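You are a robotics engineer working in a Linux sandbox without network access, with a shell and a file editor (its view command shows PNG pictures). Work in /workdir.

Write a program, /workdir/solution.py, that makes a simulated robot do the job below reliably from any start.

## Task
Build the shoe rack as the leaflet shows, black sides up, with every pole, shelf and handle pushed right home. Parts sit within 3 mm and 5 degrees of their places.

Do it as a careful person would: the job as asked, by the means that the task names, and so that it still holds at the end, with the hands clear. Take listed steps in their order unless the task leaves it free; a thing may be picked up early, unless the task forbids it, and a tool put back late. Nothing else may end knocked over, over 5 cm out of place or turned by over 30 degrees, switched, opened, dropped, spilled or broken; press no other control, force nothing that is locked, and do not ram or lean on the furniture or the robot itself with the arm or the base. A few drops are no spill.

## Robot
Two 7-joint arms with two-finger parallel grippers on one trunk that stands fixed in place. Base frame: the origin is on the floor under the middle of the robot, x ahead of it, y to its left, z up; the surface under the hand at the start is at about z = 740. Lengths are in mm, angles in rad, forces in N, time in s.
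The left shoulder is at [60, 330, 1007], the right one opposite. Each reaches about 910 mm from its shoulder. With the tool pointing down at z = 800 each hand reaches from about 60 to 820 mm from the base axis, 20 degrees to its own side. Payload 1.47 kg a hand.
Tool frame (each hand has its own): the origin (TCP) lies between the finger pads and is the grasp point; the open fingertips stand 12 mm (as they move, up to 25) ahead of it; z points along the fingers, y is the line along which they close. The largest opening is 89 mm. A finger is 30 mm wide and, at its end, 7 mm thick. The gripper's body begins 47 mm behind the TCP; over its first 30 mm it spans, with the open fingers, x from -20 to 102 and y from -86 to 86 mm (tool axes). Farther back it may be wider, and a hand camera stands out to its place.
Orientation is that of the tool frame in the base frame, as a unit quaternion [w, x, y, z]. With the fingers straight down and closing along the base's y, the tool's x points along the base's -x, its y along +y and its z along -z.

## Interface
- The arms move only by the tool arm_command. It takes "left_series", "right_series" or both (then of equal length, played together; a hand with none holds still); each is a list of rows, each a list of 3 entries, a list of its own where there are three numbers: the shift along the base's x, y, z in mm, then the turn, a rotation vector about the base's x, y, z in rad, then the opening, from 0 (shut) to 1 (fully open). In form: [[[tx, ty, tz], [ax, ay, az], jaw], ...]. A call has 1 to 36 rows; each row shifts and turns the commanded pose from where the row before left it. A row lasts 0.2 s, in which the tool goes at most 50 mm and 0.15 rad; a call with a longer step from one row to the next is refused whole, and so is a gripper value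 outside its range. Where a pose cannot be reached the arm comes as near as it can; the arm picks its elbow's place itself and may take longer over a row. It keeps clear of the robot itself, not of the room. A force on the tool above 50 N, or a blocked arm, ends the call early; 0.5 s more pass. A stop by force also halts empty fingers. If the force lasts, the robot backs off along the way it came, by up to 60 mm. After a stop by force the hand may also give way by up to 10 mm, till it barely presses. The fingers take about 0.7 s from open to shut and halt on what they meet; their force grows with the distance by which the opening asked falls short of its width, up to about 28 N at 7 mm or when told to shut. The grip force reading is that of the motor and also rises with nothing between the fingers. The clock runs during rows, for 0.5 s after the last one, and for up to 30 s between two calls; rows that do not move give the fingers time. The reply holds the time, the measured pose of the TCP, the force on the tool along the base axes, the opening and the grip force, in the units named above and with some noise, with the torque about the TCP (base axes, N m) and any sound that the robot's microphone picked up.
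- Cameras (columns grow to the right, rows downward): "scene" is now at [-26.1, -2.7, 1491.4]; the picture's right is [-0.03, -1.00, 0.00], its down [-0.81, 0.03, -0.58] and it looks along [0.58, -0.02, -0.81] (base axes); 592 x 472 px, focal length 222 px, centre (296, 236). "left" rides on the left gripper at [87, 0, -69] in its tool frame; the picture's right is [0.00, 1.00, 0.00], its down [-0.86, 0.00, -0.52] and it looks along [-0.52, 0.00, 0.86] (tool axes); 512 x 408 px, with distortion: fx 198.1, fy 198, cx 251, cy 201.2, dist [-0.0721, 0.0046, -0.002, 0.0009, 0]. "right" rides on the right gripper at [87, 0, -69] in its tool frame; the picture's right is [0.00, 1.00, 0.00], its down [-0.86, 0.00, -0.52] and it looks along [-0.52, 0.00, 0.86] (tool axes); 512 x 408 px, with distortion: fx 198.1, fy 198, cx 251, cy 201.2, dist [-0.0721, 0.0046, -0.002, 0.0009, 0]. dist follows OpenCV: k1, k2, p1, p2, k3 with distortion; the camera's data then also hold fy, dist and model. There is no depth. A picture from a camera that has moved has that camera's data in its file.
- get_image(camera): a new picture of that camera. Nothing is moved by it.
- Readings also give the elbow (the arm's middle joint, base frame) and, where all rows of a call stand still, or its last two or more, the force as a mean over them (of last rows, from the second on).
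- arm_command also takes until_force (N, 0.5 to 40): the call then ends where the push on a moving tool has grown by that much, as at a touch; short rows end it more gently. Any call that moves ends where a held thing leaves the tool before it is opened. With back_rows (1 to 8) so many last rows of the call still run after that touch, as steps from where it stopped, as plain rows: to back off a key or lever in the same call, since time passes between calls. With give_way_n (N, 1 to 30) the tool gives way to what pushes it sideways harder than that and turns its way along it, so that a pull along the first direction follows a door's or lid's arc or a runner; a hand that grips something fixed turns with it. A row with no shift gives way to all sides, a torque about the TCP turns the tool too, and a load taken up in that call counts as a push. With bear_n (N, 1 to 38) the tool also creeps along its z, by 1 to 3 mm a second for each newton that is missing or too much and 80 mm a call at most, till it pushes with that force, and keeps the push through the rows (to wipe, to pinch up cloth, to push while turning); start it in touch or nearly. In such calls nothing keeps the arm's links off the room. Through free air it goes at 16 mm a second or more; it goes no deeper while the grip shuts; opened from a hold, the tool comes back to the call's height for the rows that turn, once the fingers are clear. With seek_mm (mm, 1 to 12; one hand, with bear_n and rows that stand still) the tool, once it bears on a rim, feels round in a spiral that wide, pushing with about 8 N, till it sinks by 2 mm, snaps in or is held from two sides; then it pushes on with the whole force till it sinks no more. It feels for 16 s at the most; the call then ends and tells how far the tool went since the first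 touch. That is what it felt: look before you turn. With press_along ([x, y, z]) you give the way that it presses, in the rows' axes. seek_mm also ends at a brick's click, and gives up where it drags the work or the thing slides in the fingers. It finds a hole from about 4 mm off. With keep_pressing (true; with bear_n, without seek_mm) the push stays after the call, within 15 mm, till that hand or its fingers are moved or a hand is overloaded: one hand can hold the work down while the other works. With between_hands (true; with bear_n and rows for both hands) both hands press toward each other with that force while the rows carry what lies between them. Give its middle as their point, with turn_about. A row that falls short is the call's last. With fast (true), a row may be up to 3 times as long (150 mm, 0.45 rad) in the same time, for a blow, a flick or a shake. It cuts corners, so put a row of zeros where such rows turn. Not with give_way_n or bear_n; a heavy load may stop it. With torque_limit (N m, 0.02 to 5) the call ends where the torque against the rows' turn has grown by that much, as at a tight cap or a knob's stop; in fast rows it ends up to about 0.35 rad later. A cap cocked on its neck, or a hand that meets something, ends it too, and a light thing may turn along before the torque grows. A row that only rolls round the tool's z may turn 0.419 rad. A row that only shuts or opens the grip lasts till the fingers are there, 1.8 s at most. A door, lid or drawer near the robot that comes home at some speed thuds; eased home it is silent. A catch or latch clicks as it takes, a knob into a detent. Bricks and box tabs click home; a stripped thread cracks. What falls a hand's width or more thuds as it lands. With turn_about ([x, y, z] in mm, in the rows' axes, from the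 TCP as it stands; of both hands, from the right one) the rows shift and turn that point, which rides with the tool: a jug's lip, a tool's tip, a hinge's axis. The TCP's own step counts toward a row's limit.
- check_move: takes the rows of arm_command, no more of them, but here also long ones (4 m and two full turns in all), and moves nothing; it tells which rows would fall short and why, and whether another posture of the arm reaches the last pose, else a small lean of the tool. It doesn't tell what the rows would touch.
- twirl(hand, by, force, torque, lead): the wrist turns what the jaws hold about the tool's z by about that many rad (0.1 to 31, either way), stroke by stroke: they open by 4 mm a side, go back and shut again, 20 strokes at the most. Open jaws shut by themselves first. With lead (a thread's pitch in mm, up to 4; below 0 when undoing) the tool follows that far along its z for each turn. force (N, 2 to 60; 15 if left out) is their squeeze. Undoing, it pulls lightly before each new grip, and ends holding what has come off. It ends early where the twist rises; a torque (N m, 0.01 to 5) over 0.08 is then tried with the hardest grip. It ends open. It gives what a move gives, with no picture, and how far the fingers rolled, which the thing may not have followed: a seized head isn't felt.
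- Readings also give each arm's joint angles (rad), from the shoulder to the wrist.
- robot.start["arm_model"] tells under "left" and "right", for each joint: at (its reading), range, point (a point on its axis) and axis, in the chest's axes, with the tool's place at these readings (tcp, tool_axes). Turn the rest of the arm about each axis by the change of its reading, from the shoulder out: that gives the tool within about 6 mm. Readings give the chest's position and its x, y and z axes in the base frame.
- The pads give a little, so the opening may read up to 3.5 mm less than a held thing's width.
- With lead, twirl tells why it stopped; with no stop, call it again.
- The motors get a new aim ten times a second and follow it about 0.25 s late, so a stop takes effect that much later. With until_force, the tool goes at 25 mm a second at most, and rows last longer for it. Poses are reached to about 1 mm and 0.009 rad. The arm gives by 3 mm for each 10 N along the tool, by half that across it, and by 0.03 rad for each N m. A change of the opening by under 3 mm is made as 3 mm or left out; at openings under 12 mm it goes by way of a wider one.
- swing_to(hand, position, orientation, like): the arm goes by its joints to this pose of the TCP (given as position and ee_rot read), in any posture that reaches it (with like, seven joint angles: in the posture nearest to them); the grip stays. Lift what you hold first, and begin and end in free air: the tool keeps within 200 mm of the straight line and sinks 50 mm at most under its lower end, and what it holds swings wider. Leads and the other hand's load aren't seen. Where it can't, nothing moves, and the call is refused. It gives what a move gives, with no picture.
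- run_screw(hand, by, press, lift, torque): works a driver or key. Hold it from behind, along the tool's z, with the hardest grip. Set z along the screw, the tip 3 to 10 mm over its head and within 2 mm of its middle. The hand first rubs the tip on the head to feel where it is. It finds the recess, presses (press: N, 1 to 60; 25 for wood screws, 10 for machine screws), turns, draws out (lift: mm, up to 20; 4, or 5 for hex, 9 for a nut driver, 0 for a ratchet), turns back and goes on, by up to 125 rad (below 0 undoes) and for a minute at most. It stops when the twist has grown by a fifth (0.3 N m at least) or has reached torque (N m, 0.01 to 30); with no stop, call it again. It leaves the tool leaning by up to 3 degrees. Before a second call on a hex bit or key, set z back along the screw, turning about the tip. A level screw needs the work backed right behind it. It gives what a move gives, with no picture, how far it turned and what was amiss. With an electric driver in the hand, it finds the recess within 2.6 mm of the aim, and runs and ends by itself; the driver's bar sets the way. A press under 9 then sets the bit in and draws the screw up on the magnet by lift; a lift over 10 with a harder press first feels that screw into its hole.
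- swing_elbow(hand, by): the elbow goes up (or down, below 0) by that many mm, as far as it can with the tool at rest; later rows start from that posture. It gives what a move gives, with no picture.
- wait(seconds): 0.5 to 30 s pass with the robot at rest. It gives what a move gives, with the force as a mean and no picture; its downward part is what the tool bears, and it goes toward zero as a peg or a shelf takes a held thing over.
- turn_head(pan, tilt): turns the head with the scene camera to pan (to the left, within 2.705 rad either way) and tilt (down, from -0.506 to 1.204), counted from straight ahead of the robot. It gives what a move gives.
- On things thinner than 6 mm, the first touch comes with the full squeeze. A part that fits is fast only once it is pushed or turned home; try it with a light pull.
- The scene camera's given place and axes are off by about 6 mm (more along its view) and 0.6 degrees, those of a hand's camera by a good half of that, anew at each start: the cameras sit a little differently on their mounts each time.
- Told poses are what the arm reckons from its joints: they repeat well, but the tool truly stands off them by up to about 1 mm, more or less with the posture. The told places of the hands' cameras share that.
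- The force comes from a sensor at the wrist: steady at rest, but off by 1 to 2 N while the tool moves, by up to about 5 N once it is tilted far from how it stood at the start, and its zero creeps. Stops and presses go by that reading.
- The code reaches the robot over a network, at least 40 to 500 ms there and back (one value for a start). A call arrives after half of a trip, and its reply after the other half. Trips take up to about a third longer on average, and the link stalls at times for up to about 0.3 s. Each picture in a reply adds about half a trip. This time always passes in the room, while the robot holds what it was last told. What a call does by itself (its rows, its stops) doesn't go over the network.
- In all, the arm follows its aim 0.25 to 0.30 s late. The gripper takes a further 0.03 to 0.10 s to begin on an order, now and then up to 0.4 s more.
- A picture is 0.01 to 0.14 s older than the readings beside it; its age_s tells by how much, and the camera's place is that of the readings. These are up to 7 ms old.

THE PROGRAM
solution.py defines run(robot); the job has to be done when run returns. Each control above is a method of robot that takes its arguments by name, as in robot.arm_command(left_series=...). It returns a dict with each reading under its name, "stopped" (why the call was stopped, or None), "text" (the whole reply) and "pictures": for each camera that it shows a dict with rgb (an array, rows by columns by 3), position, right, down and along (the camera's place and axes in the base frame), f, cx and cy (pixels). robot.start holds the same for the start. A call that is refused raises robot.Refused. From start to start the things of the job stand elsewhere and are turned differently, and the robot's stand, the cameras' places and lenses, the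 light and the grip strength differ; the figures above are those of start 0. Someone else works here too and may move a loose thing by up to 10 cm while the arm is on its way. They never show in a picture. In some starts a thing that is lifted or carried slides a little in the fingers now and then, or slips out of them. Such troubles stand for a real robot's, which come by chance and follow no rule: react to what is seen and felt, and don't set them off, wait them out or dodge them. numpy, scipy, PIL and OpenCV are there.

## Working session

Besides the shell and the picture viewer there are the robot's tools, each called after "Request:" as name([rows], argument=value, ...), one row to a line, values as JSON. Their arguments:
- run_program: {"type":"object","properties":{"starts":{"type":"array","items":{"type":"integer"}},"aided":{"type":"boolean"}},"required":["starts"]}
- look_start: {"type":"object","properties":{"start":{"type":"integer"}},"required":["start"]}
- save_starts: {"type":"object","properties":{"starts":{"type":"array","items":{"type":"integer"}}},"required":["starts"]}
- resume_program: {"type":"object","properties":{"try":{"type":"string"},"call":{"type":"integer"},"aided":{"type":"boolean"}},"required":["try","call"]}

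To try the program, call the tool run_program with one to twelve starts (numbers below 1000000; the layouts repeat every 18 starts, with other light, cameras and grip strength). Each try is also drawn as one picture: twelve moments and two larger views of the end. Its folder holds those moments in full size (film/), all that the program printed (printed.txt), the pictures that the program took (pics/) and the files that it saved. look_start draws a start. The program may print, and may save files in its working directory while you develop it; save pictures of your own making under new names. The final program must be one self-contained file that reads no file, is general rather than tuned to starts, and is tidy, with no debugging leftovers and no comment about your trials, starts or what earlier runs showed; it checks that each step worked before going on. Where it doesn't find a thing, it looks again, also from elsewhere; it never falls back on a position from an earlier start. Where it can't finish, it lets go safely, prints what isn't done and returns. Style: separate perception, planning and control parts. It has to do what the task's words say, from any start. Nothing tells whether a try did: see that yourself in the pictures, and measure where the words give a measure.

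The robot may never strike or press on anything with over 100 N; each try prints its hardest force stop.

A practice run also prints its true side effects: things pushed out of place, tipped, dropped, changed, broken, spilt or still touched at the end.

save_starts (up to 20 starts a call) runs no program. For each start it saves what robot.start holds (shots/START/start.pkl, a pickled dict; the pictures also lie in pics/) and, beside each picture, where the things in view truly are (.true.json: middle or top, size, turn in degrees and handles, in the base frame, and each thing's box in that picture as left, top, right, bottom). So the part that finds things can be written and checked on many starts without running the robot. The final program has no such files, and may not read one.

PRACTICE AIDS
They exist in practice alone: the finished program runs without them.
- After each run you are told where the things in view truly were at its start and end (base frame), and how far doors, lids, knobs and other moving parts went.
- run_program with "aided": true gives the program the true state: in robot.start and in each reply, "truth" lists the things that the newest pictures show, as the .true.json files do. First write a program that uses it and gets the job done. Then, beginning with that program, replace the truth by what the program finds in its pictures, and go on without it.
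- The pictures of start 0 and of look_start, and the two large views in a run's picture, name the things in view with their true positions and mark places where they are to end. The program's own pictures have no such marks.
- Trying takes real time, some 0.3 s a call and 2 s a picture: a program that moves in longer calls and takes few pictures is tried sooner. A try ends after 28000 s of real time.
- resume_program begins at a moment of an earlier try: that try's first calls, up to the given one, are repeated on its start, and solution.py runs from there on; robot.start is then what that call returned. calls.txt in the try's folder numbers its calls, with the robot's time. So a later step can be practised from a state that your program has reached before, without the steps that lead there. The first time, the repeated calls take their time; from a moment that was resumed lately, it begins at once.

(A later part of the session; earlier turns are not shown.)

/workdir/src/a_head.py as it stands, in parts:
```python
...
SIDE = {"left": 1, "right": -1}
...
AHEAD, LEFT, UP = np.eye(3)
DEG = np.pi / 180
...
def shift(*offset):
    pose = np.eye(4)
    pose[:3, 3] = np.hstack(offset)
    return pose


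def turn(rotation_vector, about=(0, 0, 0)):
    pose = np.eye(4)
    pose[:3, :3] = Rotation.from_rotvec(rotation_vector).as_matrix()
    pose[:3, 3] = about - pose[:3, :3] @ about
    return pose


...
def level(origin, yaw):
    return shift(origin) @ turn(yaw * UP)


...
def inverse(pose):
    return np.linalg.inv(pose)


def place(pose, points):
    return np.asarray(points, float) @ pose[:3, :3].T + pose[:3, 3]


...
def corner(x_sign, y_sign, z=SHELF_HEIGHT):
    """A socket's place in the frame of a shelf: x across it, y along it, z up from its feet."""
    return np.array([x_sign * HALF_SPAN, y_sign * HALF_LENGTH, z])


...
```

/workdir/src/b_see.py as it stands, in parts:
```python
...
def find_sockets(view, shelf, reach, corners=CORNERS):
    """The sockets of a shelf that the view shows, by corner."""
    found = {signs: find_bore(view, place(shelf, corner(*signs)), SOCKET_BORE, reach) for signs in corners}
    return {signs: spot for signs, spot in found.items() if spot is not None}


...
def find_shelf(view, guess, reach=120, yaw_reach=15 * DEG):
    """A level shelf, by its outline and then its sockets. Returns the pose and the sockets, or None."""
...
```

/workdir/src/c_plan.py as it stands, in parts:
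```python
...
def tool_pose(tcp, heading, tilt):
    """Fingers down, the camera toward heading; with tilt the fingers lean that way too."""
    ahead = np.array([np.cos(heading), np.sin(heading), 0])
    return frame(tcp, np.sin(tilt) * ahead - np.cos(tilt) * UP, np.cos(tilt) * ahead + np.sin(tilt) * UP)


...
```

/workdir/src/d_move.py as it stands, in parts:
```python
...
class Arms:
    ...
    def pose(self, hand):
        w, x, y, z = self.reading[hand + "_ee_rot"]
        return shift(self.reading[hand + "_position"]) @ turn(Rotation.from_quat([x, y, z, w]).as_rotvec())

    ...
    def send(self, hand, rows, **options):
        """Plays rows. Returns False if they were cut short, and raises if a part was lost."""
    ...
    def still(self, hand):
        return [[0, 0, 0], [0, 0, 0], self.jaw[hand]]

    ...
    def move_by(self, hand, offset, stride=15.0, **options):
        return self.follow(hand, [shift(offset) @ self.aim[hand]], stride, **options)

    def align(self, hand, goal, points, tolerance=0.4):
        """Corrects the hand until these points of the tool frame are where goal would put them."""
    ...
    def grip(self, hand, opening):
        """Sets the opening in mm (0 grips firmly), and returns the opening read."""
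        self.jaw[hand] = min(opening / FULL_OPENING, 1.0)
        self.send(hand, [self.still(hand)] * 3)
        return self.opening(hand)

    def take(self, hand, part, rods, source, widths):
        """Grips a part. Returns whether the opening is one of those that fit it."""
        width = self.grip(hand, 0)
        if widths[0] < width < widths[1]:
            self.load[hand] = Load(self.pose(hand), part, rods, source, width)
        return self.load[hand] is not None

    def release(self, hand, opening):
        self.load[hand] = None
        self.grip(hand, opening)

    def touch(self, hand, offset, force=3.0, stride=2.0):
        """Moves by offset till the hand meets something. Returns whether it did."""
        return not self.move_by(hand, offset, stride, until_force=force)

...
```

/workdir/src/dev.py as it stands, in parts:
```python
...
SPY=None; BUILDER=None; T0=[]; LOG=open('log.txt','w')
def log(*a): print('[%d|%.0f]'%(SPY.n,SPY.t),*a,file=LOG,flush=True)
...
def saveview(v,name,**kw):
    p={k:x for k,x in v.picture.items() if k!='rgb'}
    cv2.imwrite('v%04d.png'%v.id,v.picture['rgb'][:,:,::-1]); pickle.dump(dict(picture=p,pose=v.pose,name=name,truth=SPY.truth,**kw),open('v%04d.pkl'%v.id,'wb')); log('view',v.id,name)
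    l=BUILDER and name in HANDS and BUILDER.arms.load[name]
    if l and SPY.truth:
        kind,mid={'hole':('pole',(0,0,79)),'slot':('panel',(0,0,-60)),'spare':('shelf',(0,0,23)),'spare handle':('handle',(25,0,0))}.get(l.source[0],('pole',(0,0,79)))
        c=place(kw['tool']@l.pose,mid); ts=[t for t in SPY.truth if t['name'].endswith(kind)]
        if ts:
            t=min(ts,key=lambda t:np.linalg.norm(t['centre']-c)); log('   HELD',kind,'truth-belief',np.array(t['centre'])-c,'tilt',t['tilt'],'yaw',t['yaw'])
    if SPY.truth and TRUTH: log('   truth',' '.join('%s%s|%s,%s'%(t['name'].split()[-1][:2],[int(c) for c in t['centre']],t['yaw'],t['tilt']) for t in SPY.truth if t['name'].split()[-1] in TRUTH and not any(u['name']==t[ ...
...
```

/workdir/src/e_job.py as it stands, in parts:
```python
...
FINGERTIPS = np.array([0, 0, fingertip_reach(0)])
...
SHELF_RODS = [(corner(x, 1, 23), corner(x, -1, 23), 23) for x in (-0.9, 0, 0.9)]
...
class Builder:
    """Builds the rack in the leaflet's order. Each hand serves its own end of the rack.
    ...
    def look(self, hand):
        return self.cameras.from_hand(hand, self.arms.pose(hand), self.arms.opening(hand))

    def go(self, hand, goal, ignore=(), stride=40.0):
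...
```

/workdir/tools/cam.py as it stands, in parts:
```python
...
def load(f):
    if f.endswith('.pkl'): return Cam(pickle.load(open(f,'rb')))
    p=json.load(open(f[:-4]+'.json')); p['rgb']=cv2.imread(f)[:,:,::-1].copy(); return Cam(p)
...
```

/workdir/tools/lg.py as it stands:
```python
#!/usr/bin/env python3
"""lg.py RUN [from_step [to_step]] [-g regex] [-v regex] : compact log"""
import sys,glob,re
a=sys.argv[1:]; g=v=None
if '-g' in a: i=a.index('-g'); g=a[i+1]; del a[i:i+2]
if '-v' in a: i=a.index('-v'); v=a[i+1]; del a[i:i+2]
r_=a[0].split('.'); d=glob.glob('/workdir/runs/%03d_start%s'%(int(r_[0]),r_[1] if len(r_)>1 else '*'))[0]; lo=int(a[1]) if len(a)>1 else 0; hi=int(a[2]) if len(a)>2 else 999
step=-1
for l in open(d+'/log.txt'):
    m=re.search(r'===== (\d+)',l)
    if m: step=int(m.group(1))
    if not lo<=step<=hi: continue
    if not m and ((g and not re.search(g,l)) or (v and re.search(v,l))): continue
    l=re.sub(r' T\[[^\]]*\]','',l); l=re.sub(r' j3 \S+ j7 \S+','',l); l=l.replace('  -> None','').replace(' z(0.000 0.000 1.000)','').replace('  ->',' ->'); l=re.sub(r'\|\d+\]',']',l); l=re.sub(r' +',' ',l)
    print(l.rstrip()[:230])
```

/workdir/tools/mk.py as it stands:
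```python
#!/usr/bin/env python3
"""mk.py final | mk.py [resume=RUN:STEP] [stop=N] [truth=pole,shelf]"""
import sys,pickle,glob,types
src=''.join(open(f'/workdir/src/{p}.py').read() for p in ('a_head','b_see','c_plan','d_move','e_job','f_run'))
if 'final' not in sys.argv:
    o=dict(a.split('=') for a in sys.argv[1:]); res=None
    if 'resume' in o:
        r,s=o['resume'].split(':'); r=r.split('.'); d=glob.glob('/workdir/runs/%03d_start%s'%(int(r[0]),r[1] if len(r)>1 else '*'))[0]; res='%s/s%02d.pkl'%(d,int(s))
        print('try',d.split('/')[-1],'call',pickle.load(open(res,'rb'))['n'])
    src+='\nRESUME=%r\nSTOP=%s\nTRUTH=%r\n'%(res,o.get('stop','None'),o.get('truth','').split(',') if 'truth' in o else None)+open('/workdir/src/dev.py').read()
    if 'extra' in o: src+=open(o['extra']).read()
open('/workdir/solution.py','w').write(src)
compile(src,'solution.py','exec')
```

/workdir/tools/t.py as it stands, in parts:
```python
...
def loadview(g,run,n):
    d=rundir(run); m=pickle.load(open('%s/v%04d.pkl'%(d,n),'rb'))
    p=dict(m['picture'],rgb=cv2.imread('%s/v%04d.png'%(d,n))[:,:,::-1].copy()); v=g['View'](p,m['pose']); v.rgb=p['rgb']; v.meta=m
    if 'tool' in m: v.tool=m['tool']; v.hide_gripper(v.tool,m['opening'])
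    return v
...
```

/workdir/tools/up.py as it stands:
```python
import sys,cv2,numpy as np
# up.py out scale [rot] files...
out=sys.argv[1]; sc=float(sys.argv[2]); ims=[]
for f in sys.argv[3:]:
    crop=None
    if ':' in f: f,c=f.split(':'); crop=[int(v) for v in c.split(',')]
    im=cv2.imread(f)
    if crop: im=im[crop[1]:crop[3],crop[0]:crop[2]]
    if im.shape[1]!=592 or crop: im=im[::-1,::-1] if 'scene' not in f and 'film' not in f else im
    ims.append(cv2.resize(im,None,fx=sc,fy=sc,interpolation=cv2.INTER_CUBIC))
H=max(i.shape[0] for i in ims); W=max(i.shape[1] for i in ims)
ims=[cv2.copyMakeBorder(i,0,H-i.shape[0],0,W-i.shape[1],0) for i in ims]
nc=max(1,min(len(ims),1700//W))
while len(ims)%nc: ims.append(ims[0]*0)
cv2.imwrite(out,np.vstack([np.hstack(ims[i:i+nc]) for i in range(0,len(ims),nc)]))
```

```bash
cd /workdir; for s in 17 19 7 13 11; do echo $s; tools/lg.py 36.$s -g 'HELD' | grep HELD | awk '{printf "%s ", $0} END{print ""}' | sed 's/HELD//g; s/truth-belief//g; s/tilt//g; s/yaw [-0-9.]*//g; s/  */ /g; s/\[[0-9]*\] //g' ; done; for s in 17 19 7 13 11; do tools/lg.py 36.$s -g 'gap (-|[0-3] )' | grep -B1 route | grep -v '^--' | cut -c1-110; done; python3 tools/up.py tmp/a.png 1.6 runs/036_start13/v0254.png runs/036_start13/v0256.png runs/036_start13/v0247.png $(ls runs/036_start5/v00*.png | sed -n 7p)
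```

```text
17
pole [0.4 0.4 0.1] 1 pole [-0.1 0.3 -0.5] 1 pole [-1.3 1.3 -0.2] 1 pole [-2.6 0.3 -1. ] 1 pole [-0.2 -1.3 -0.2] 1 pole [-0.3 -0.5 0.4] 1 pole [ 1.6 -0.8 -0.1] 0 pole [ 1.3 1.5 -0.5] 1 panel [ 1.1 -1.2 0.3] 0 panel [0.9 0.6 0.3] 0 pole [ 2.1 -0.8 -0.3] 2 pole [ 2.7 -1.3 -1. ] 2 pole [-0.3 -0.4 0.5] 0 pole [ 1.4 -0.7 0.2] 1 pole [ 3.7 -1.4 -0.3] 2 pole [ 3.4 0.2 -0.3] 2 pole [ 2.9 -0.1 0.6] 2 pole [ 3. -0.2 -0.4] 2 panel [ 1.3 -0.2 0.3] 0 panel [ 0.3 -0. 1.4] 0 handle [ 0.4 -0.7 1. ] 102 handle [-0.1 -0.5 0.4] 50 handle [ 69.6 512.1 -58.4] 0 handle [ 71.3 336.3 -41. ] 0 
19
pole [ 0.9 -0.3 -0.1] 1 pole [ 1.3 1.2 -0.9] 1 pole [-0.2 1.6 -0.2] 1 pole [-1.4 -0.4 -0.8] 1 pole [-0. -1.3 0.2] 1 pole [-0.1 -1.7 0.4] 1 pole [ 1.4 1. -0.6] 2 pole [ 2.6 0.3 -1.5] 2 panel [ 0.2 -0.8 -0.1] 0 panel [ 0.7 -0.1 0.1] 0 pole [ 2.1 -0.1 0.4] 1 pole [ 0.1 -0.4 -1.9] 1 pole [-0.2 1. 0.4] 1 pole [ 0.3 0.8 -0.2] 1 pole [ 1.8 -0.1 -0.3] 1 pole [ 4.7 0.5 -0.2] 2 pole [ 4.2 0.2 -0.6] 2 pole [ 4.3 -0.1 0.1] 2 pole [ 4.1 0.2 -0.3] 2 pole [ 3.9 -0.3 -0.3] 2 
7
pole [ 0.4 -0.9 0.3] 0 pole [-1.2 0.6 -0.1] 1 pole [-0.9 1.2 -0.1] 1 pole [-1.9 0. -0.3] 1 pole [-0.2 -0. -0.1] 1 pole [ 0. 0.5 -0.9] 1 pole [ 1.6 -0.1 0.2] 0 pole [ 1.5 0. -0.2] 0 panel [0.9 0.1 0.4] 0 panel [-0.4 1.3 1.1] 0 pole [ 0.5 -0.6 0.2] 1 pole [ 1.8 -0.2 -0.5] 2 pole [-0.9 -0.3 -0.1] 0 pole [-1.1 -1.4 0. ] 0 pole [3.1 0.2 0.3] 2 pole [ 2.7 0.6 -0.8] 2 pole [ 2.3 0.3 -0.1] 2 pole [ 2.9 1.3 -0.4] 2 panel [ 0.2 0. -0.1] 0 panel [-0.1 -1.3 -0.4] 0 handle [-0.7 0.2 0.1] 94 handle [-0.5 0.1 -0.5] 50 handle [109.9 503. -60.1] 0 handle [ 93.5 326.5 -40. ] 0 
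13
pole [ 0.7 -0.8 0.3] 1 pole [ 0.3 0.3 -0.2] 1 pole [0.4 1.3 0.2] 1 pole [-0.9 0.7 -0.4] 1 pole [-0.3 -0.6 -0.9] 1 pole [ 0.2 1.6 -0.4] 0 pole [0.8 1.3 0. ] 2 pole [ 2. 0.9 -0.1] 2 panel [ 0.5 1.1 -1.1] 0 panel [0.9 0.4 0.4] 1 
11
pole [-0.4 2.1 -0.3] 1 pole [-1.3 1.9 0.1] 1 pole [-0.5 2.6 -0.3] 1 pole [-1.9 0.7 0.2] 1 pole [-1.5 -1.1 0.1] 1 pole [-0.5 -0.4 -0.6] 1 pole [0.1 1.6 0.5] 2 pole [ 1.7 0. -0.2] 2 panel [ 0.4 -0.8 0. ] 0 panel [1.4 0.4 0.5] 0 pole [ 1. -1.1 -0.4] 1 pole [ 1.7 -1.1 -0.1] 2 pole [-0.7 0.1 -0.6] 1 pole [-0.9 1.2 -0.5] 1 pole [-0.2 -2. -0.7] 1 pole [-1.5 -0.8 -0. ] 1 pole [ 2.1 -1.9 -0.5] 2 pole [ 2.4 -1.1 -0.9] 2 panel [-0.7 0.6 0.3] 0 panel [ 1.2 0.2 -0.1] 0 handle [-0.1 1.1 1.4] 98 handle [ 0.2 0.9 -0.1] 51 handle [ 85.1 509.7 -58.4] 0 handle [ 77. 331.9 -41.1] 0 
[315] ===== 10 front left pole on shelf 2
[324] route [(578, 46, 1172), (390, 108, 1172), (390, 108, 1132)] gap -17 stretch 635
[347] ===== 11 rear left pole on shelf 2
[354] route [(595, 74, 1132), (585, 101, 1132), (585, 101, 1132)] gap -19 stretch 627
[316] ===== 10 front left pole on shelf 2
[325] route [(626, 153, 1132), (382, 208, 1132), (382, 208, 1132)] gap -4 stretch 615
[348] ===== 11 rear left pole on shelf 2
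[355] route [(623, 198, 1115), (583, 204, 1115), (583, 204, 1115)] gap -4 stretch 615
[377] ===== 12 front right pole on shelf 2
[387] route [(596, -148, 1132), (390, -229, 1132), (390, -229, 1132)] gap -21 stretch 619
[414] ===== 12 front right pole on shelf 2
[422] route [(428, -217, 1203), (538, -167, 1203), (687, -117, 1031)] gap -5 stretch 646
[344] ===== 11 rear left pole on shelf 2
[353] route [(593, 139, 1132), (547, 194, 1132), (547, 194, 1132)] gap 0 stretch 615
[635] ===== 18 right handle
[642] route [(311, -199, 801)] gap -9 stretch 243
[649] route [(243, -296, 1057)] gap -6 stretch 284
```

View /workdir/tmp/a.png

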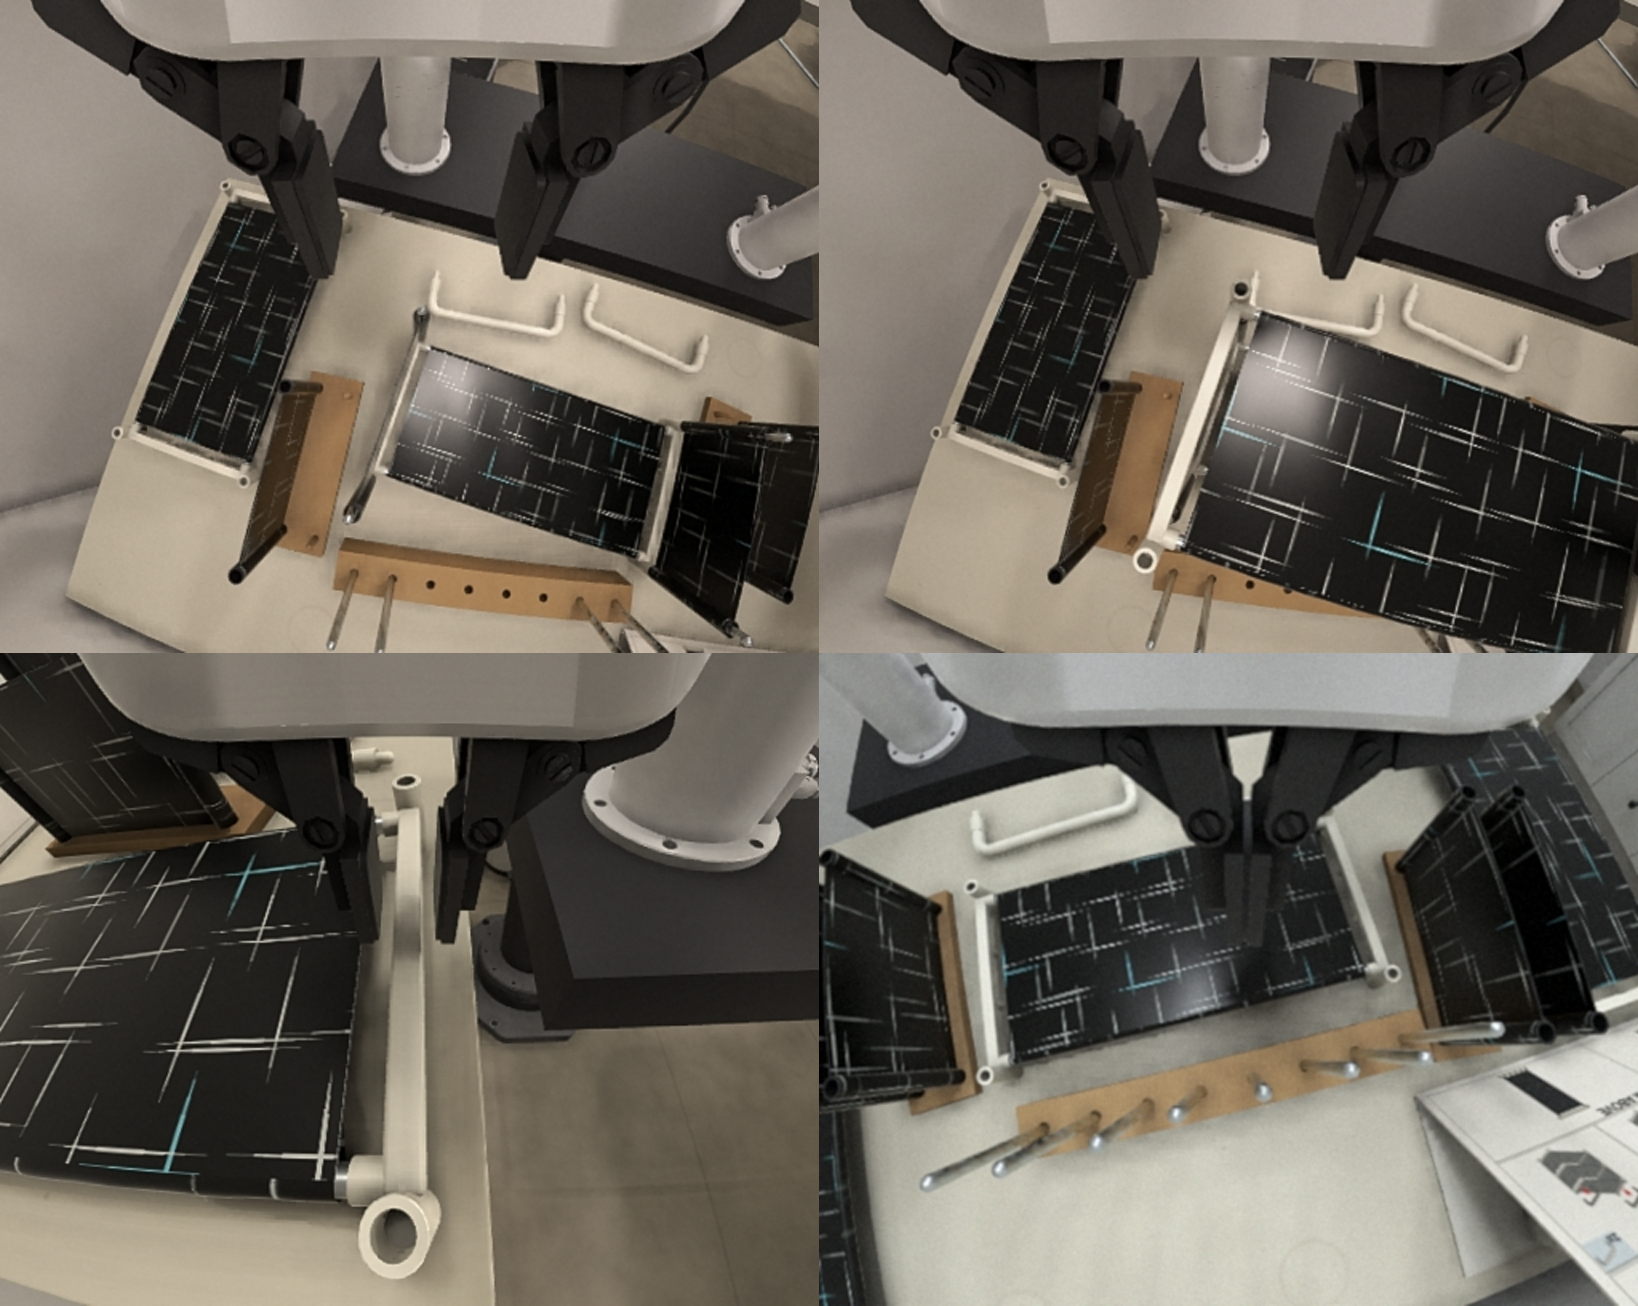

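```bash
cd /workdir; cat > tmp/hs.py <<'E'
import sys; sys.path.insert(0,'/workdir/tools'); from sim import *
np.set_printoptions(precision=1,suppress=True,linewidth=200)
ims=[]
for n in (256,258,260,264):
    v=loadview(G,'36.13',n); t=[t for t in v.meta['truth'] if t['name'].endswith('shelf') and t['centre'][2]>900][0]; print(t)
    base=level((514,-29,0),-2.8*DEG); out=[]
    for z in np.arange(955,1010,5):
        s=find_sockets(v,base@shift(0,0,z-46),14,[(1,-1),(-1,-1)])
        if len(s)==2: a,b=s.values(); out.append((z,round(np.linalg.norm(a-b),1),((a+b)/2)[:2].round(1).tolist()))
    print(n,v.eye,out)
E
python3 tmp/hs.py
```

```text
{'name': 'cloth shelf', 'centre': [514.0, -29.0, 958.0], 'size': [423.0, 219.0, 46.0], 'yaw': -93.0, 'tilt': 3, 'foot_top_z': [923.0, 993.0]}
256 [ 478.  -212.5 1228.1] [(np.int64(970), np.float64(225.0), [507.3, -234.6]), (np.int64(975), np.float64(220.6), [506.7, -234.2]), (np.int64(980), np.float64(216.2), [506.2, -233.8]), (np.int64(985), np.float64(211.9), [505.6, -233.4]), (np.int64(990), np.float64(207.5), [505.0, -232.9]), (np.int64(995), np.float64(203.2), [504.5, -232.5]), (np.int64(1000), np.float64(198.8), [503.9, -232.1]), (np.int64(1005), np.float64(194.5), [503.3, -231.6])]
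{'name': 'cloth shelf', 'centre': [514.0, -30.0, 950.0], 'size': [423.0, 219.0, 46.0], 'yaw': -93.0, 'tilt': 2, 'foot_top_z': [920.0, 980.0]}
258 [ 477.9 -212.4 1228.1] [(np.int64(955), np.float64(212.6), [504.8, -233.8]), (np.int64(960), np.float64(208.7), [504.3, -233.5]), (np.int64(965), np.float64(204.8), [503.8, -233.1]), (np.int64(970), np.float64(200.9), [503.3, -232.7]), (np.int64(975), np.float64(197.0), [502.8, -232.3]), (np.int64(980), np.float64(193.1), [502.3, -231.9]), (np.int64(985), np.float64(189.3), [501.8, -231.5]), (np.int64(990), np.float64(185.4), [501.3, -231.1]), (np.int64(995), np.float64(181.5), [500.8, -230.7])]
{'name': 'cloth shelf', 'centre': [513.0, -31.0, 947.0], 'size': [423.0, 219.0, 46.0], 'yaw': -93.0, 'tilt': 0, 'foot_top_z': [923.0, 972.0]}
260 [ 477.9 -212.4 1228.1] [(np.int64(955), np.float64(214.5), [504.6, -235.1]), (np.int64(960), np.float64(210.6), [504.1, -234.7]), (np.int64(965), np.float64(206.6), [503.6, -234.3]), (np.int64(970), np.float64(202.7), [503.1, -233.9]), (np.int64(975), np.float64(198.8), [502.7, -233.4]), (np.int64(980), np.float64(194.9), [502.2, -233.0]), (np.int64(985), np.float64(191.0), [501.7, -232.6]), (np.int64(990), np.float64(187.0), [501.2, -232.2]), (np.int64(995), np.float64(183.1), [500.7, -231.8])]
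{'name': 'cloth shelf', 'centre': [514.0, -32.0, 944.0], 'size': [423.0, 219.0, 46.0], 'yaw': -93.0, 'tilt': 0, 'foot_top_z': [921.0, 968.0]}
264 [ 477.8 -212.5 1228.2] [(np.int64(955), np.float64(213.7), [505.0, -235.7]), (np.int64(960), np.float64(209.8), [504.5, -235.3]), (np.int64(965), np.float64(205.9), [504.0, -234.8]), (np.int64(970), np.float64(202.0), [503.5, -234.4]), (np.int64(975), np.float64(198.0), [503.0, -234.0]), (np.int64(980), np.float64(194.1), [502.5, -233.6]), (np.int64(985), np.float64(190.2), [502.0, -233.1]), (np.int64(990), np.float64(186.3), [501.5, -232.7]), (np.int64(995), np.float64(182.4), [501.0, -232.3])]
```

```bash
cd /workdir; ls runs/036_start13/film; grep -n '^\[25[0-9]|\|^\[26[0-9]|' runs/036_start13/log.txt | grep -v 'find_\|view' | cut -c1-260 | sed 's/po\[.*//' | head -40; sed -n 252,268p runs/036_start13/calls.txt
```

```text
00_0s.png
01_20s.png
02_44s.png
03_73s.png
04_99s.png
05_124s.png
06_155s.png
07_193s.png
08_244s.png
09_323s.png
10_399s.png
11_476s.png
390:[250|419] touch  -> True left at <235.3 454.2 787.2 y91.62 z(0.120 0.003 -0.993)> F[-0.4  0.2  0. ] T[-0.02, -0.07, 0.0] o16.7 j3 -1.29 j7 1.67 sw63
391:[251|421] grip  -> 12.700 left at <235.3 454.3 787.2 y91.63 z(0.118 0.005 -0.993)> F[-0.3  0.3  0.2] T[-0.03, 0.02, -0.02] o12.7 j3 -1.29 j7 1.67 sw63
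392:[253|426] travel  -> None left at <234.7 453.6 999.7 y91.64 z(0.218 0.007 -0.976)> F[-0.5  0.  -1.4] T[0.0, 0.14, 0.0] o12.7 j3 -0.54 j7 1.61 sw80
394:[254|426]    truth sh[514, -29, 763]|-93.0,0 sh[441, 461, 996]|2.0,6 
397:[254|426] track_rack  -> 1.334 
398:[255|431] travel  -> None left at <523.3 177.6 998.8 y-2.95 z(-0.004 -0.217 -0.976)> F[-0.1  0.7 -1. ] T[0.15, -0.04, 0.02] o12.7 j3 -1.46 j7 0.53 sw36
400:[256|431]    truth sh[514, -29, 763]|-93.0,0 sh[514, -29, 958]|-93.0,3 
404:[258|433]    truth sh[514, -29, 763]|-93.0,0 sh[514, -30, 950]|-93.0,2 
408:[260|435]    truth sh[514, -29, 763]|-93.0,0 sh[513, -31, 947]|-93.0,0 
411:[261|436] align  -> None left at <523.1 177.3 978.4 y-3.02 z(-0.015 -0.285 -0.958)> F[-0.5  0.9 -0.9] T[0.16, -0.09, 0.03] o13.3 j3 -1.49 j7 0.51 sw38
412:[262|438] touch  -> True left at <523.5 177.3 974.1 y-3.13 z(-0.016 -0.292 -0.956)> F[-0.7  1.3  0.1] T[-0.09, -0.11, 0.02] o13.3 j3 -1.50 j7 0.50 sw38
413:[263|440] touch  -> False left at <524.0 176.5 973.9 y-3.13 z(-0.016 -0.294 -0.956)> F[-0.8  1.3  9.6] T[-0.07, 0.07, 0.0] o13.3 j3 -1.50 j7 0.50 sw38
415:[264|440]    truth sh[514, -29, 763]|-93.0,0 sh[514, -32, 944]|-93.0,0 
418:[265|442] EXC Mishap('the shelf did not settle on the poles')
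419:[265|442] ===== 9 shelf 2
420:[265|442] best_stance  -> (0.282, 0.349) 
421:[265|442] route [(424, -224, 1136)] gap 189 stretch 403
422:[266|443] travel  -> None right at <423.7 -224.7 1136.0 y15.98 z(0.331 0.096 -0.939)> F[0.7 0.5 0.7] T[-0.07, 0.14, -0.02] o60.1 j3 0.10 j7 -0.07 sw-6
423:[267|444] grip  -> 60.100 right at <423.6 -224.8 1136.2 y15.99 z(0.332 0.096 -0.938)> F[0.7 0.4 0.7] T[-0.06, 0.15, -0.01] o60.1 j3 0.10 j7 -0.07 sw-6
424:[268|447]   >> stopped in row 13 (left hand): the held thing left the tool; the commanded pose is now the measured one
425:[268|447] EXC Mishap('the part slipped out of the left hand')
426:[268|447] ===== 9 shelf 2
427:[268|447] best_stance  -> (0.282, 0.349) 
428:[268|447] route [(424, -224, 1136)] gap 189 stretch 403
429:[269|449] travel  -> None right at <423.5 -223.9 1136.2 y15.99 z(0.332 0.096 -0.938)> F[0.5 0.4 0.5] T[-0.07, 0.1, -0.01] o60.1 j3 0.10 j7 -0.07 sw-6
252 423.0 s arm_command
253 425.6 s arm_command
254 425.8 s get_image
255 431.1 s arm_command
256 431.4 s get_image
257 432.9 s arm_command
258 433.1 s get_image
259 434.6 s arm_command
260 434.8 s get_image
261 436.2 s arm_command
262 437.9 s arm_command
263 439.5 s arm_command
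264 439.8 s get_image
265 441.7 s arm_command
266 442.9 s arm_command
267 444.2 s arm_command
268 447.4 s arm_command
```

```bash
cd /workdir; python3 - <<'E'
import pickle,glob
for d in sorted(glob.glob('runs/03[46]_*'))+['runs/029_start0']:
    out=[]
    for f in sorted(glob.glob(d+'/s*.pkl')):
        s=pickle.load(open(f,'rb')); r=s['reading']
        for h in ('left','right'):
            if s['jaw'][h]==0: out.append(r[h+'_finger_force'])
    print(d,sorted(set(out))[:1],sorted(set(out))[-1:])
E
cat > tmp/x_grip.py <<'E'

def shelf_truth(b,hand):
    b.look(hand); c=place(b.arms.pose(hand),(0,0,0))
    ts=[t for t in SPY.truth if t['name'].endswith('shelf') and abs(t['centre'][1]-c[1])<120]
    r=b.arms.reading
    log('ST',[(t['centre'],t['tilt'],t['foot_top_z']) for t in ts],'tcp',c,'o',r[hand+'_opening'],'ff',r[hand+'_finger_force'],r[hand+'_contact_force'],r[hand+'_wrist_torque'])
def trial(b,hand,lean,hug,op):
    layout, arms, side, source = b.layout, b.arms, SIDE[hand], ("spare", hand)
    log('TRIAL',lean,hug,op)
    hold = turn(-side * lean*DEG * AHEAD, corner(0, side, 30)) @ tool_pose(corner(0, side, 66), 0, 0)
    arms.grip(hand,21)
    b.go(hand, layout.spare_shelves[hand] @ tool_pose(corner(-0.2, side, 150), 0, 15 * DEG))
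    shelf=layout.spare_shelves[hand]=find_shelf(b.look(hand), layout.spare_shelves[hand])[0]
    b.go(hand, shelf @ hold, [source]); arms.align(hand, shelf @ hold, FINGERTIPS, 0.6)
    arms.touch(hand, 26 * arms.aim[hand][:3, 2], 2.0)
    tips=lambda: place(inverse(shelf) @ arms.pose(hand), FINGERTIPS)
    log('tips',tips())
    if op!=21: arms.grip(hand,op)
    if hug:
        arms.move_by(hand,1.0*UP); arms.move_by(hand,hug*side*shelf[:3,1],3.0)
    arms.touch(hand, 14 * arms.aim[hand][:3, 2], 3.0); log('tips',tips())
    arms.take(hand, shelf, SHELF_RODS, source, (10.5, 15)); log('tips',tips()); shelf_truth(b,hand)
    arms.move_by(hand, 40 * UP, 8.0); shelf_truth(b,hand)
    for h in (30,60,90,120):
        arms.send(hand,[[[0,0,h],[0,0,0],0.0]]+[arms.still(hand)]*2,fast=True); arms.aim[hand]=shift(h*UP)@arms.aim[hand]
        arms.move_by(hand,-h*UP,20.0); shelf_truth(b,hand)
    arms.touch(hand,-45*UP,3.0,4.0); arms.release(hand,19); arms.move_by(hand,45*UP)
def steps(self):
    s=[("finding the parts", self.survey, ()),('cal',self.calibrate,('right',)),('rest',self.rest,('right',))]
    return s+[('trial',trial,(self,'right',*a)) for a in [(7,0,17),(7,3,17),(0,3,17),(0,0,14),(-5,3,17),(12,3,17),(4,0,14)]]
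Builder.steps=steps
TRIES=2
E
tools/mk.py extra=tmp/x_grip.py
```

```text
runs/034_start1 [22.3] [23.1]
runs/034_start2 [19.2] [23.3]
runs/034_start3 [17.5] [21.0]
runs/036_start11 [19.1] [23.4]
runs/036_start13 [18.2] [19.1]
runs/036_start17 [18.3] [20.9]
runs/036_start19 [14.1] [19.1]
runs/036_start5 [22.6] [22.9]
runs/036_start7 [21.6] [23.1]
runs/029_start0 [22.3] [22.5]
```

Request:
run_program(starts=[3,13], aided=true)

```text
start 3: the program crashed; ended at 52 s after 36 calls; force stops 0; side effects: none; picture: runs/037_start3/film.png
truly, at the start (base frame, mm): cloth shelf middle [482.0, 37.0, 763.0], turned -92.0 degrees; cloth shelf middle [468.0, 514.0, 763.0], turned 1.0 degrees; cloth shelf middle [504.0, -453.0, 763.0], turned -1.0 degrees; steel pole middle [689.0, 180.0, 825.0], turned -94.0 degrees; steel pole middle [688.0, 130.0, 825.0], turned -94.0 degrees; steel pole middle [682.0, 83.0, 825.0], turned -94.0 degrees; steel pole middle [679.0, 32.0, 825.0], turned -94.0 degrees; sleeved panel middle [549.0, 298.0, 812.0], turned -92.0 degrees; sleeved panel middle [533.0, -240.0, 812.0], turned -88.0 degrees; steel pole middle [675.0, -18.0, 825.0], turned -94.0 degrees; steel pole middle [675.0, -66.0, 825.0], turned -94.0 degrees; steel pole middle [672.0, -120.0, 825.0], turned -94.0 degrees; steel pole middle [669.0, -167.0, 825.0], turned -94.0 degrees; sleeved panel middle [550.0, 348.0, 812.0], turned -92.0 degrees; sleeved panel middle [534.0, -290.0, 812.0], turned -88.0 degrees; rack handle middle [281.0, 183.0, 748.0], turned 6.0 degrees
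truly, at the end (base frame, mm): cloth shelf middle [482.0, 37.0, 763.0], turned -92.0 degrees; cloth shelf middle [468.0, 514.0, 763.0], turned 1.0 degrees; cloth shelf middle [504.0, -453.0, 763.0], turned -1.0 degrees; steel pole middle [689.0, 180.0, 825.0], turned -94.0 degrees; steel pole middle [688.0, 130.0, 825.0], turned -94.0 degrees; steel pole middle [682.0, 83.0, 825.0], turned -94.0 degrees; steel pole middle [679.0, 32.0, 825.0], turned -94.0 degrees; sleeved panel middle [549.0, 298.0, 812.0], turned -92.0 degrees; sleeved panel middle [533.0, -240.0, 812.0], turned -88.0 degrees; steel pole middle [675.0, -18.0, 825.0], turned -94.0 degrees; steel pole middle [675.0, -66.0, 825.0], turned -94.0 degrees; steel pole middle [672.0, -120.0, 825.0], turned -94.0 degrees; steel pole middle [669.0, -167.0, 825.0], turned -94.0 degrees; sleeved panel middle [550.0, 348.0, 812.0], turned -92.0 degrees; sleeved panel middle [534.0, -290.0, 812.0], turned -88.0 degrees; rack handle middle [281.0, 183.0, 748.0], turned 6.0 degrees
(step 3 call 36) Traceback (most recent call last):
  File "<frozen runpy>", line 203, in _run_module_as_main
  File "<frozen runpy>", line 88, in _run_code
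  File "solution.py", line 1561, in run
    print('NOT DONE',b.build()[:1])
                     ~~~~~~~^^
  File "solution.py", line 984, in build
    while steps and self.attempt(*steps[0]):
                    ~~~~~~~~~~~~^^^^^^^^^^^
  File "solution.py", line 993, in attempt
    method(*arguments)
    ~~~~~~^^^^^^^^^^^^
  File "solution.py", line 1553, in g
    try: return method(*a)
                ~~~~~~^^^^
  File "solution.py", line 1576, in trial
    shelf=layout.spare_shelves[hand]=find_shelf(b.look(hand), layout.spare_shelves[hand])[0]
                                     ~~~~~~~~~~~~~~~~~~~~~~~~~~~~~~~~~~~~~~~~~~~~~~~~~~~~^^^
TypeError: 'NoneType' object is not subscriptable

start 13: the program crashed; ended at 59 s after 37 calls; force stops 0; side effects: none; picture: runs/037_start13/film.png
truly, at the start (base frame, mm): cloth shelf middle [510.0, -30.0, 763.0], turned -94.0 degrees; cloth shelf middle [441.0, 461.0, 763.0], turned 2.0 degrees; cloth shelf middle [454.0, -497.0, 763.0], turned 0.0 degrees; steel pole middle [676.0, 124.0, 825.0], turned -82.0 degrees; steel pole middle [686.0, 74.0, 825.0], turned -82.0 degrees; steel pole middle [690.0, 27.0, 825.0], turned -82.0 degrees; steel pole middle [696.0, -23.0, 825.0], turned -82.0 degrees; sleeved panel middle [487.0, 245.0, 812.0], turned -99.0 degrees; sleeved panel middle [612.0, -294.0, 812.0], turned -86.0 degrees; steel pole middle [703.0, -73.0, 825.0], turned -82.0 degrees; steel pole middle [712.0, -120.0, 825.0], turned -82.0 degrees; steel pole middle [721.0, -173.0, 825.0], turned -82.0 degrees; steel pole middle [727.0, -221.0, 825.0], turned -82.0 degrees; sleeved panel middle [494.0, 294.0, 812.0], turned -99.0 degrees; sleeved panel middle [615.0, -344.0, 812.0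], turned -86.0 degrees; rack handle middle [286.0, 122.0, 748.0], turned -9.0 degrees
truly, at the end (base frame, mm): cloth shelf middle [510.0, -30.0, 763.0], turned -94.0 degrees; cloth shelf middle [441.0, 461.0, 763.0], turned 2.0 degrees; cloth shelf middle [454.0, -497.0, 763.0], turned 0.0 degrees; steel pole middle [676.0, 124.0, 825.0], turned -82.0 degrees; steel pole middle [686.0, 74.0, 825.0], turned -82.0 degrees; steel pole middle [690.0, 27.0, 825.0], turned -82.0 degrees; steel pole middle [696.0, -23.0, 825.0], turned -82.0 degrees; sleeved panel middle [487.0, 245.0, 812.0], turned -99.0 degrees; sleeved panel middle [612.0, -294.0, 812.0], turned -86.0 degrees; steel pole middle [703.0, -73.0, 825.0], turned -82.0 degrees; steel pole middle [712.0, -120.0, 825.0], turned -82.0 degrees; steel pole middle [721.0, -173.0, 825.0], turned -82.0 degrees; steel pole middle [727.0, -221.0, 825.0], turned -82.0 degrees; sleeved panel middle [494.0, 294.0, 812.0], turned -99.0 degrees; sleeved panel middle [615.0, -344.0, 812.0], turned -86.0 degrees; rack handle middle [286.0, 122.0, 748.0], turned -9.0 degrees
(step 3 call 37) Traceback (most recent call last):
  File "<frozen runpy>", line 203, in _run_module_as_main
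  File "<frozen runpy>", line 88, in _run_code
  File "solution.py", line 1561, in run
    print('NOT DONE',b.build()[:1])
                     ~~~~~~~^^
  File "solution.py", line 984, in build
    while steps and self.attempt(*steps[0]):
                    ~~~~~~~~~~~~^^^^^^^^^^^
  File "solution.py", line 993, in attempt
    method(*arguments)
    ~~~~~~^^^^^^^^^^^^
  File "solution.py", line 1553, in g
    try: return method(*a)
                ~~~~~~^^^^
  File "solution.py", line 1576, in trial
    shelf=layout.spare_shelves[hand]=find_shelf(b.look(hand), layout.spare_shelves[hand])[0]
                                     ~~~~~~~~~~~~~~~~~~~~~~~~~~~~~~~~~~~~~~~~~~~~~~~~~~~~^^^
TypeError: 'NoneType' object is not subscriptable
```

```bash
cd /workdir; for s in 3 13; do tools/lg.py 37.$s -g 'ST |TRIAL|tips|EXC|>>' -v ===== | grep -v ===== | cut -c1-190; done
```

```text
[30] TRIAL 7 0 17
[33] >> right hand out of reach, approached as far as the arm can: row 1
[35] >> right hand out of reach, approached as far as the arm can: row 1
[36] EXC Traceback (most recent call last):
[31] TRIAL 7 0 17
[35] >> right hand out of reach, approached as far as the arm can: row 1
[36] >> right hand out of reach, approached as far as the arm can: row 1
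[37] EXC Traceback (most recent call last):
```

```bash
cd /workdir; ls; wc -l src/*.py; ls tmp | head -80; cat tools/mk.py
```

```text
pics
runs
shots
solution.py
src
start0
tmp
tools
  150 src/a_head.py
  377 src/b_see.py
  242 src/c_plan.py
  167 src/d_move.py
  104 src/dev.py
  514 src/e_job.py
    5 src/f_run.py
 1559 total
a.png
a.py
b.png
c.png
corr0.npy
h.py
h1.py
hb.py
hs.py
m0.png
m1.png
o.png
pl.py
src_bak1
t.py
t1.py
t2.py
t3.py
t4.py
t5.py
t6.py
t7.py
vis.py
vis2.py
w.py
x.py
x_grip.py
#!/usr/bin/env python3
"""mk.py final | mk.py [resume=RUN:STEP] [stop=N] [truth=pole,shelf]"""
import sys,pickle,glob,types
src=''.join(open(f'/workdir/src/{p}.py').read() for p in ('a_head','b_see','c_plan','d_move','e_job','f_run'))
if 'final' not in sys.argv:
    o=dict(a.split('=') for a in sys.argv[1:]); res=None
    if 'resume' in o:
        r,s=o['resume'].split(':'); r=r.split('.'); d=glob.glob('/workdir/runs/%03d_start%s'%(int(r[0]),r[1] if len(r)>1 else '*'))[0]; res='%s/s%02d.pkl'%(d,int(s))
        print('try',d.split('/')[-1],'call',pickle.load(open(res,'rb'))['n'])
    src+='\nRESUME=%r\nSTOP=%s\nTRUTH=%r\n'%(res,o.get('stop','None'),o.get('truth','').split(',') if 'truth' in o else None)+open('/workdir/src/dev.py').read()
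    if 'extra' in o: src+=open(o['extra']).read()
open('/workdir/solution.py','w').write(src)
compile(src,'solution.py','exec')
```

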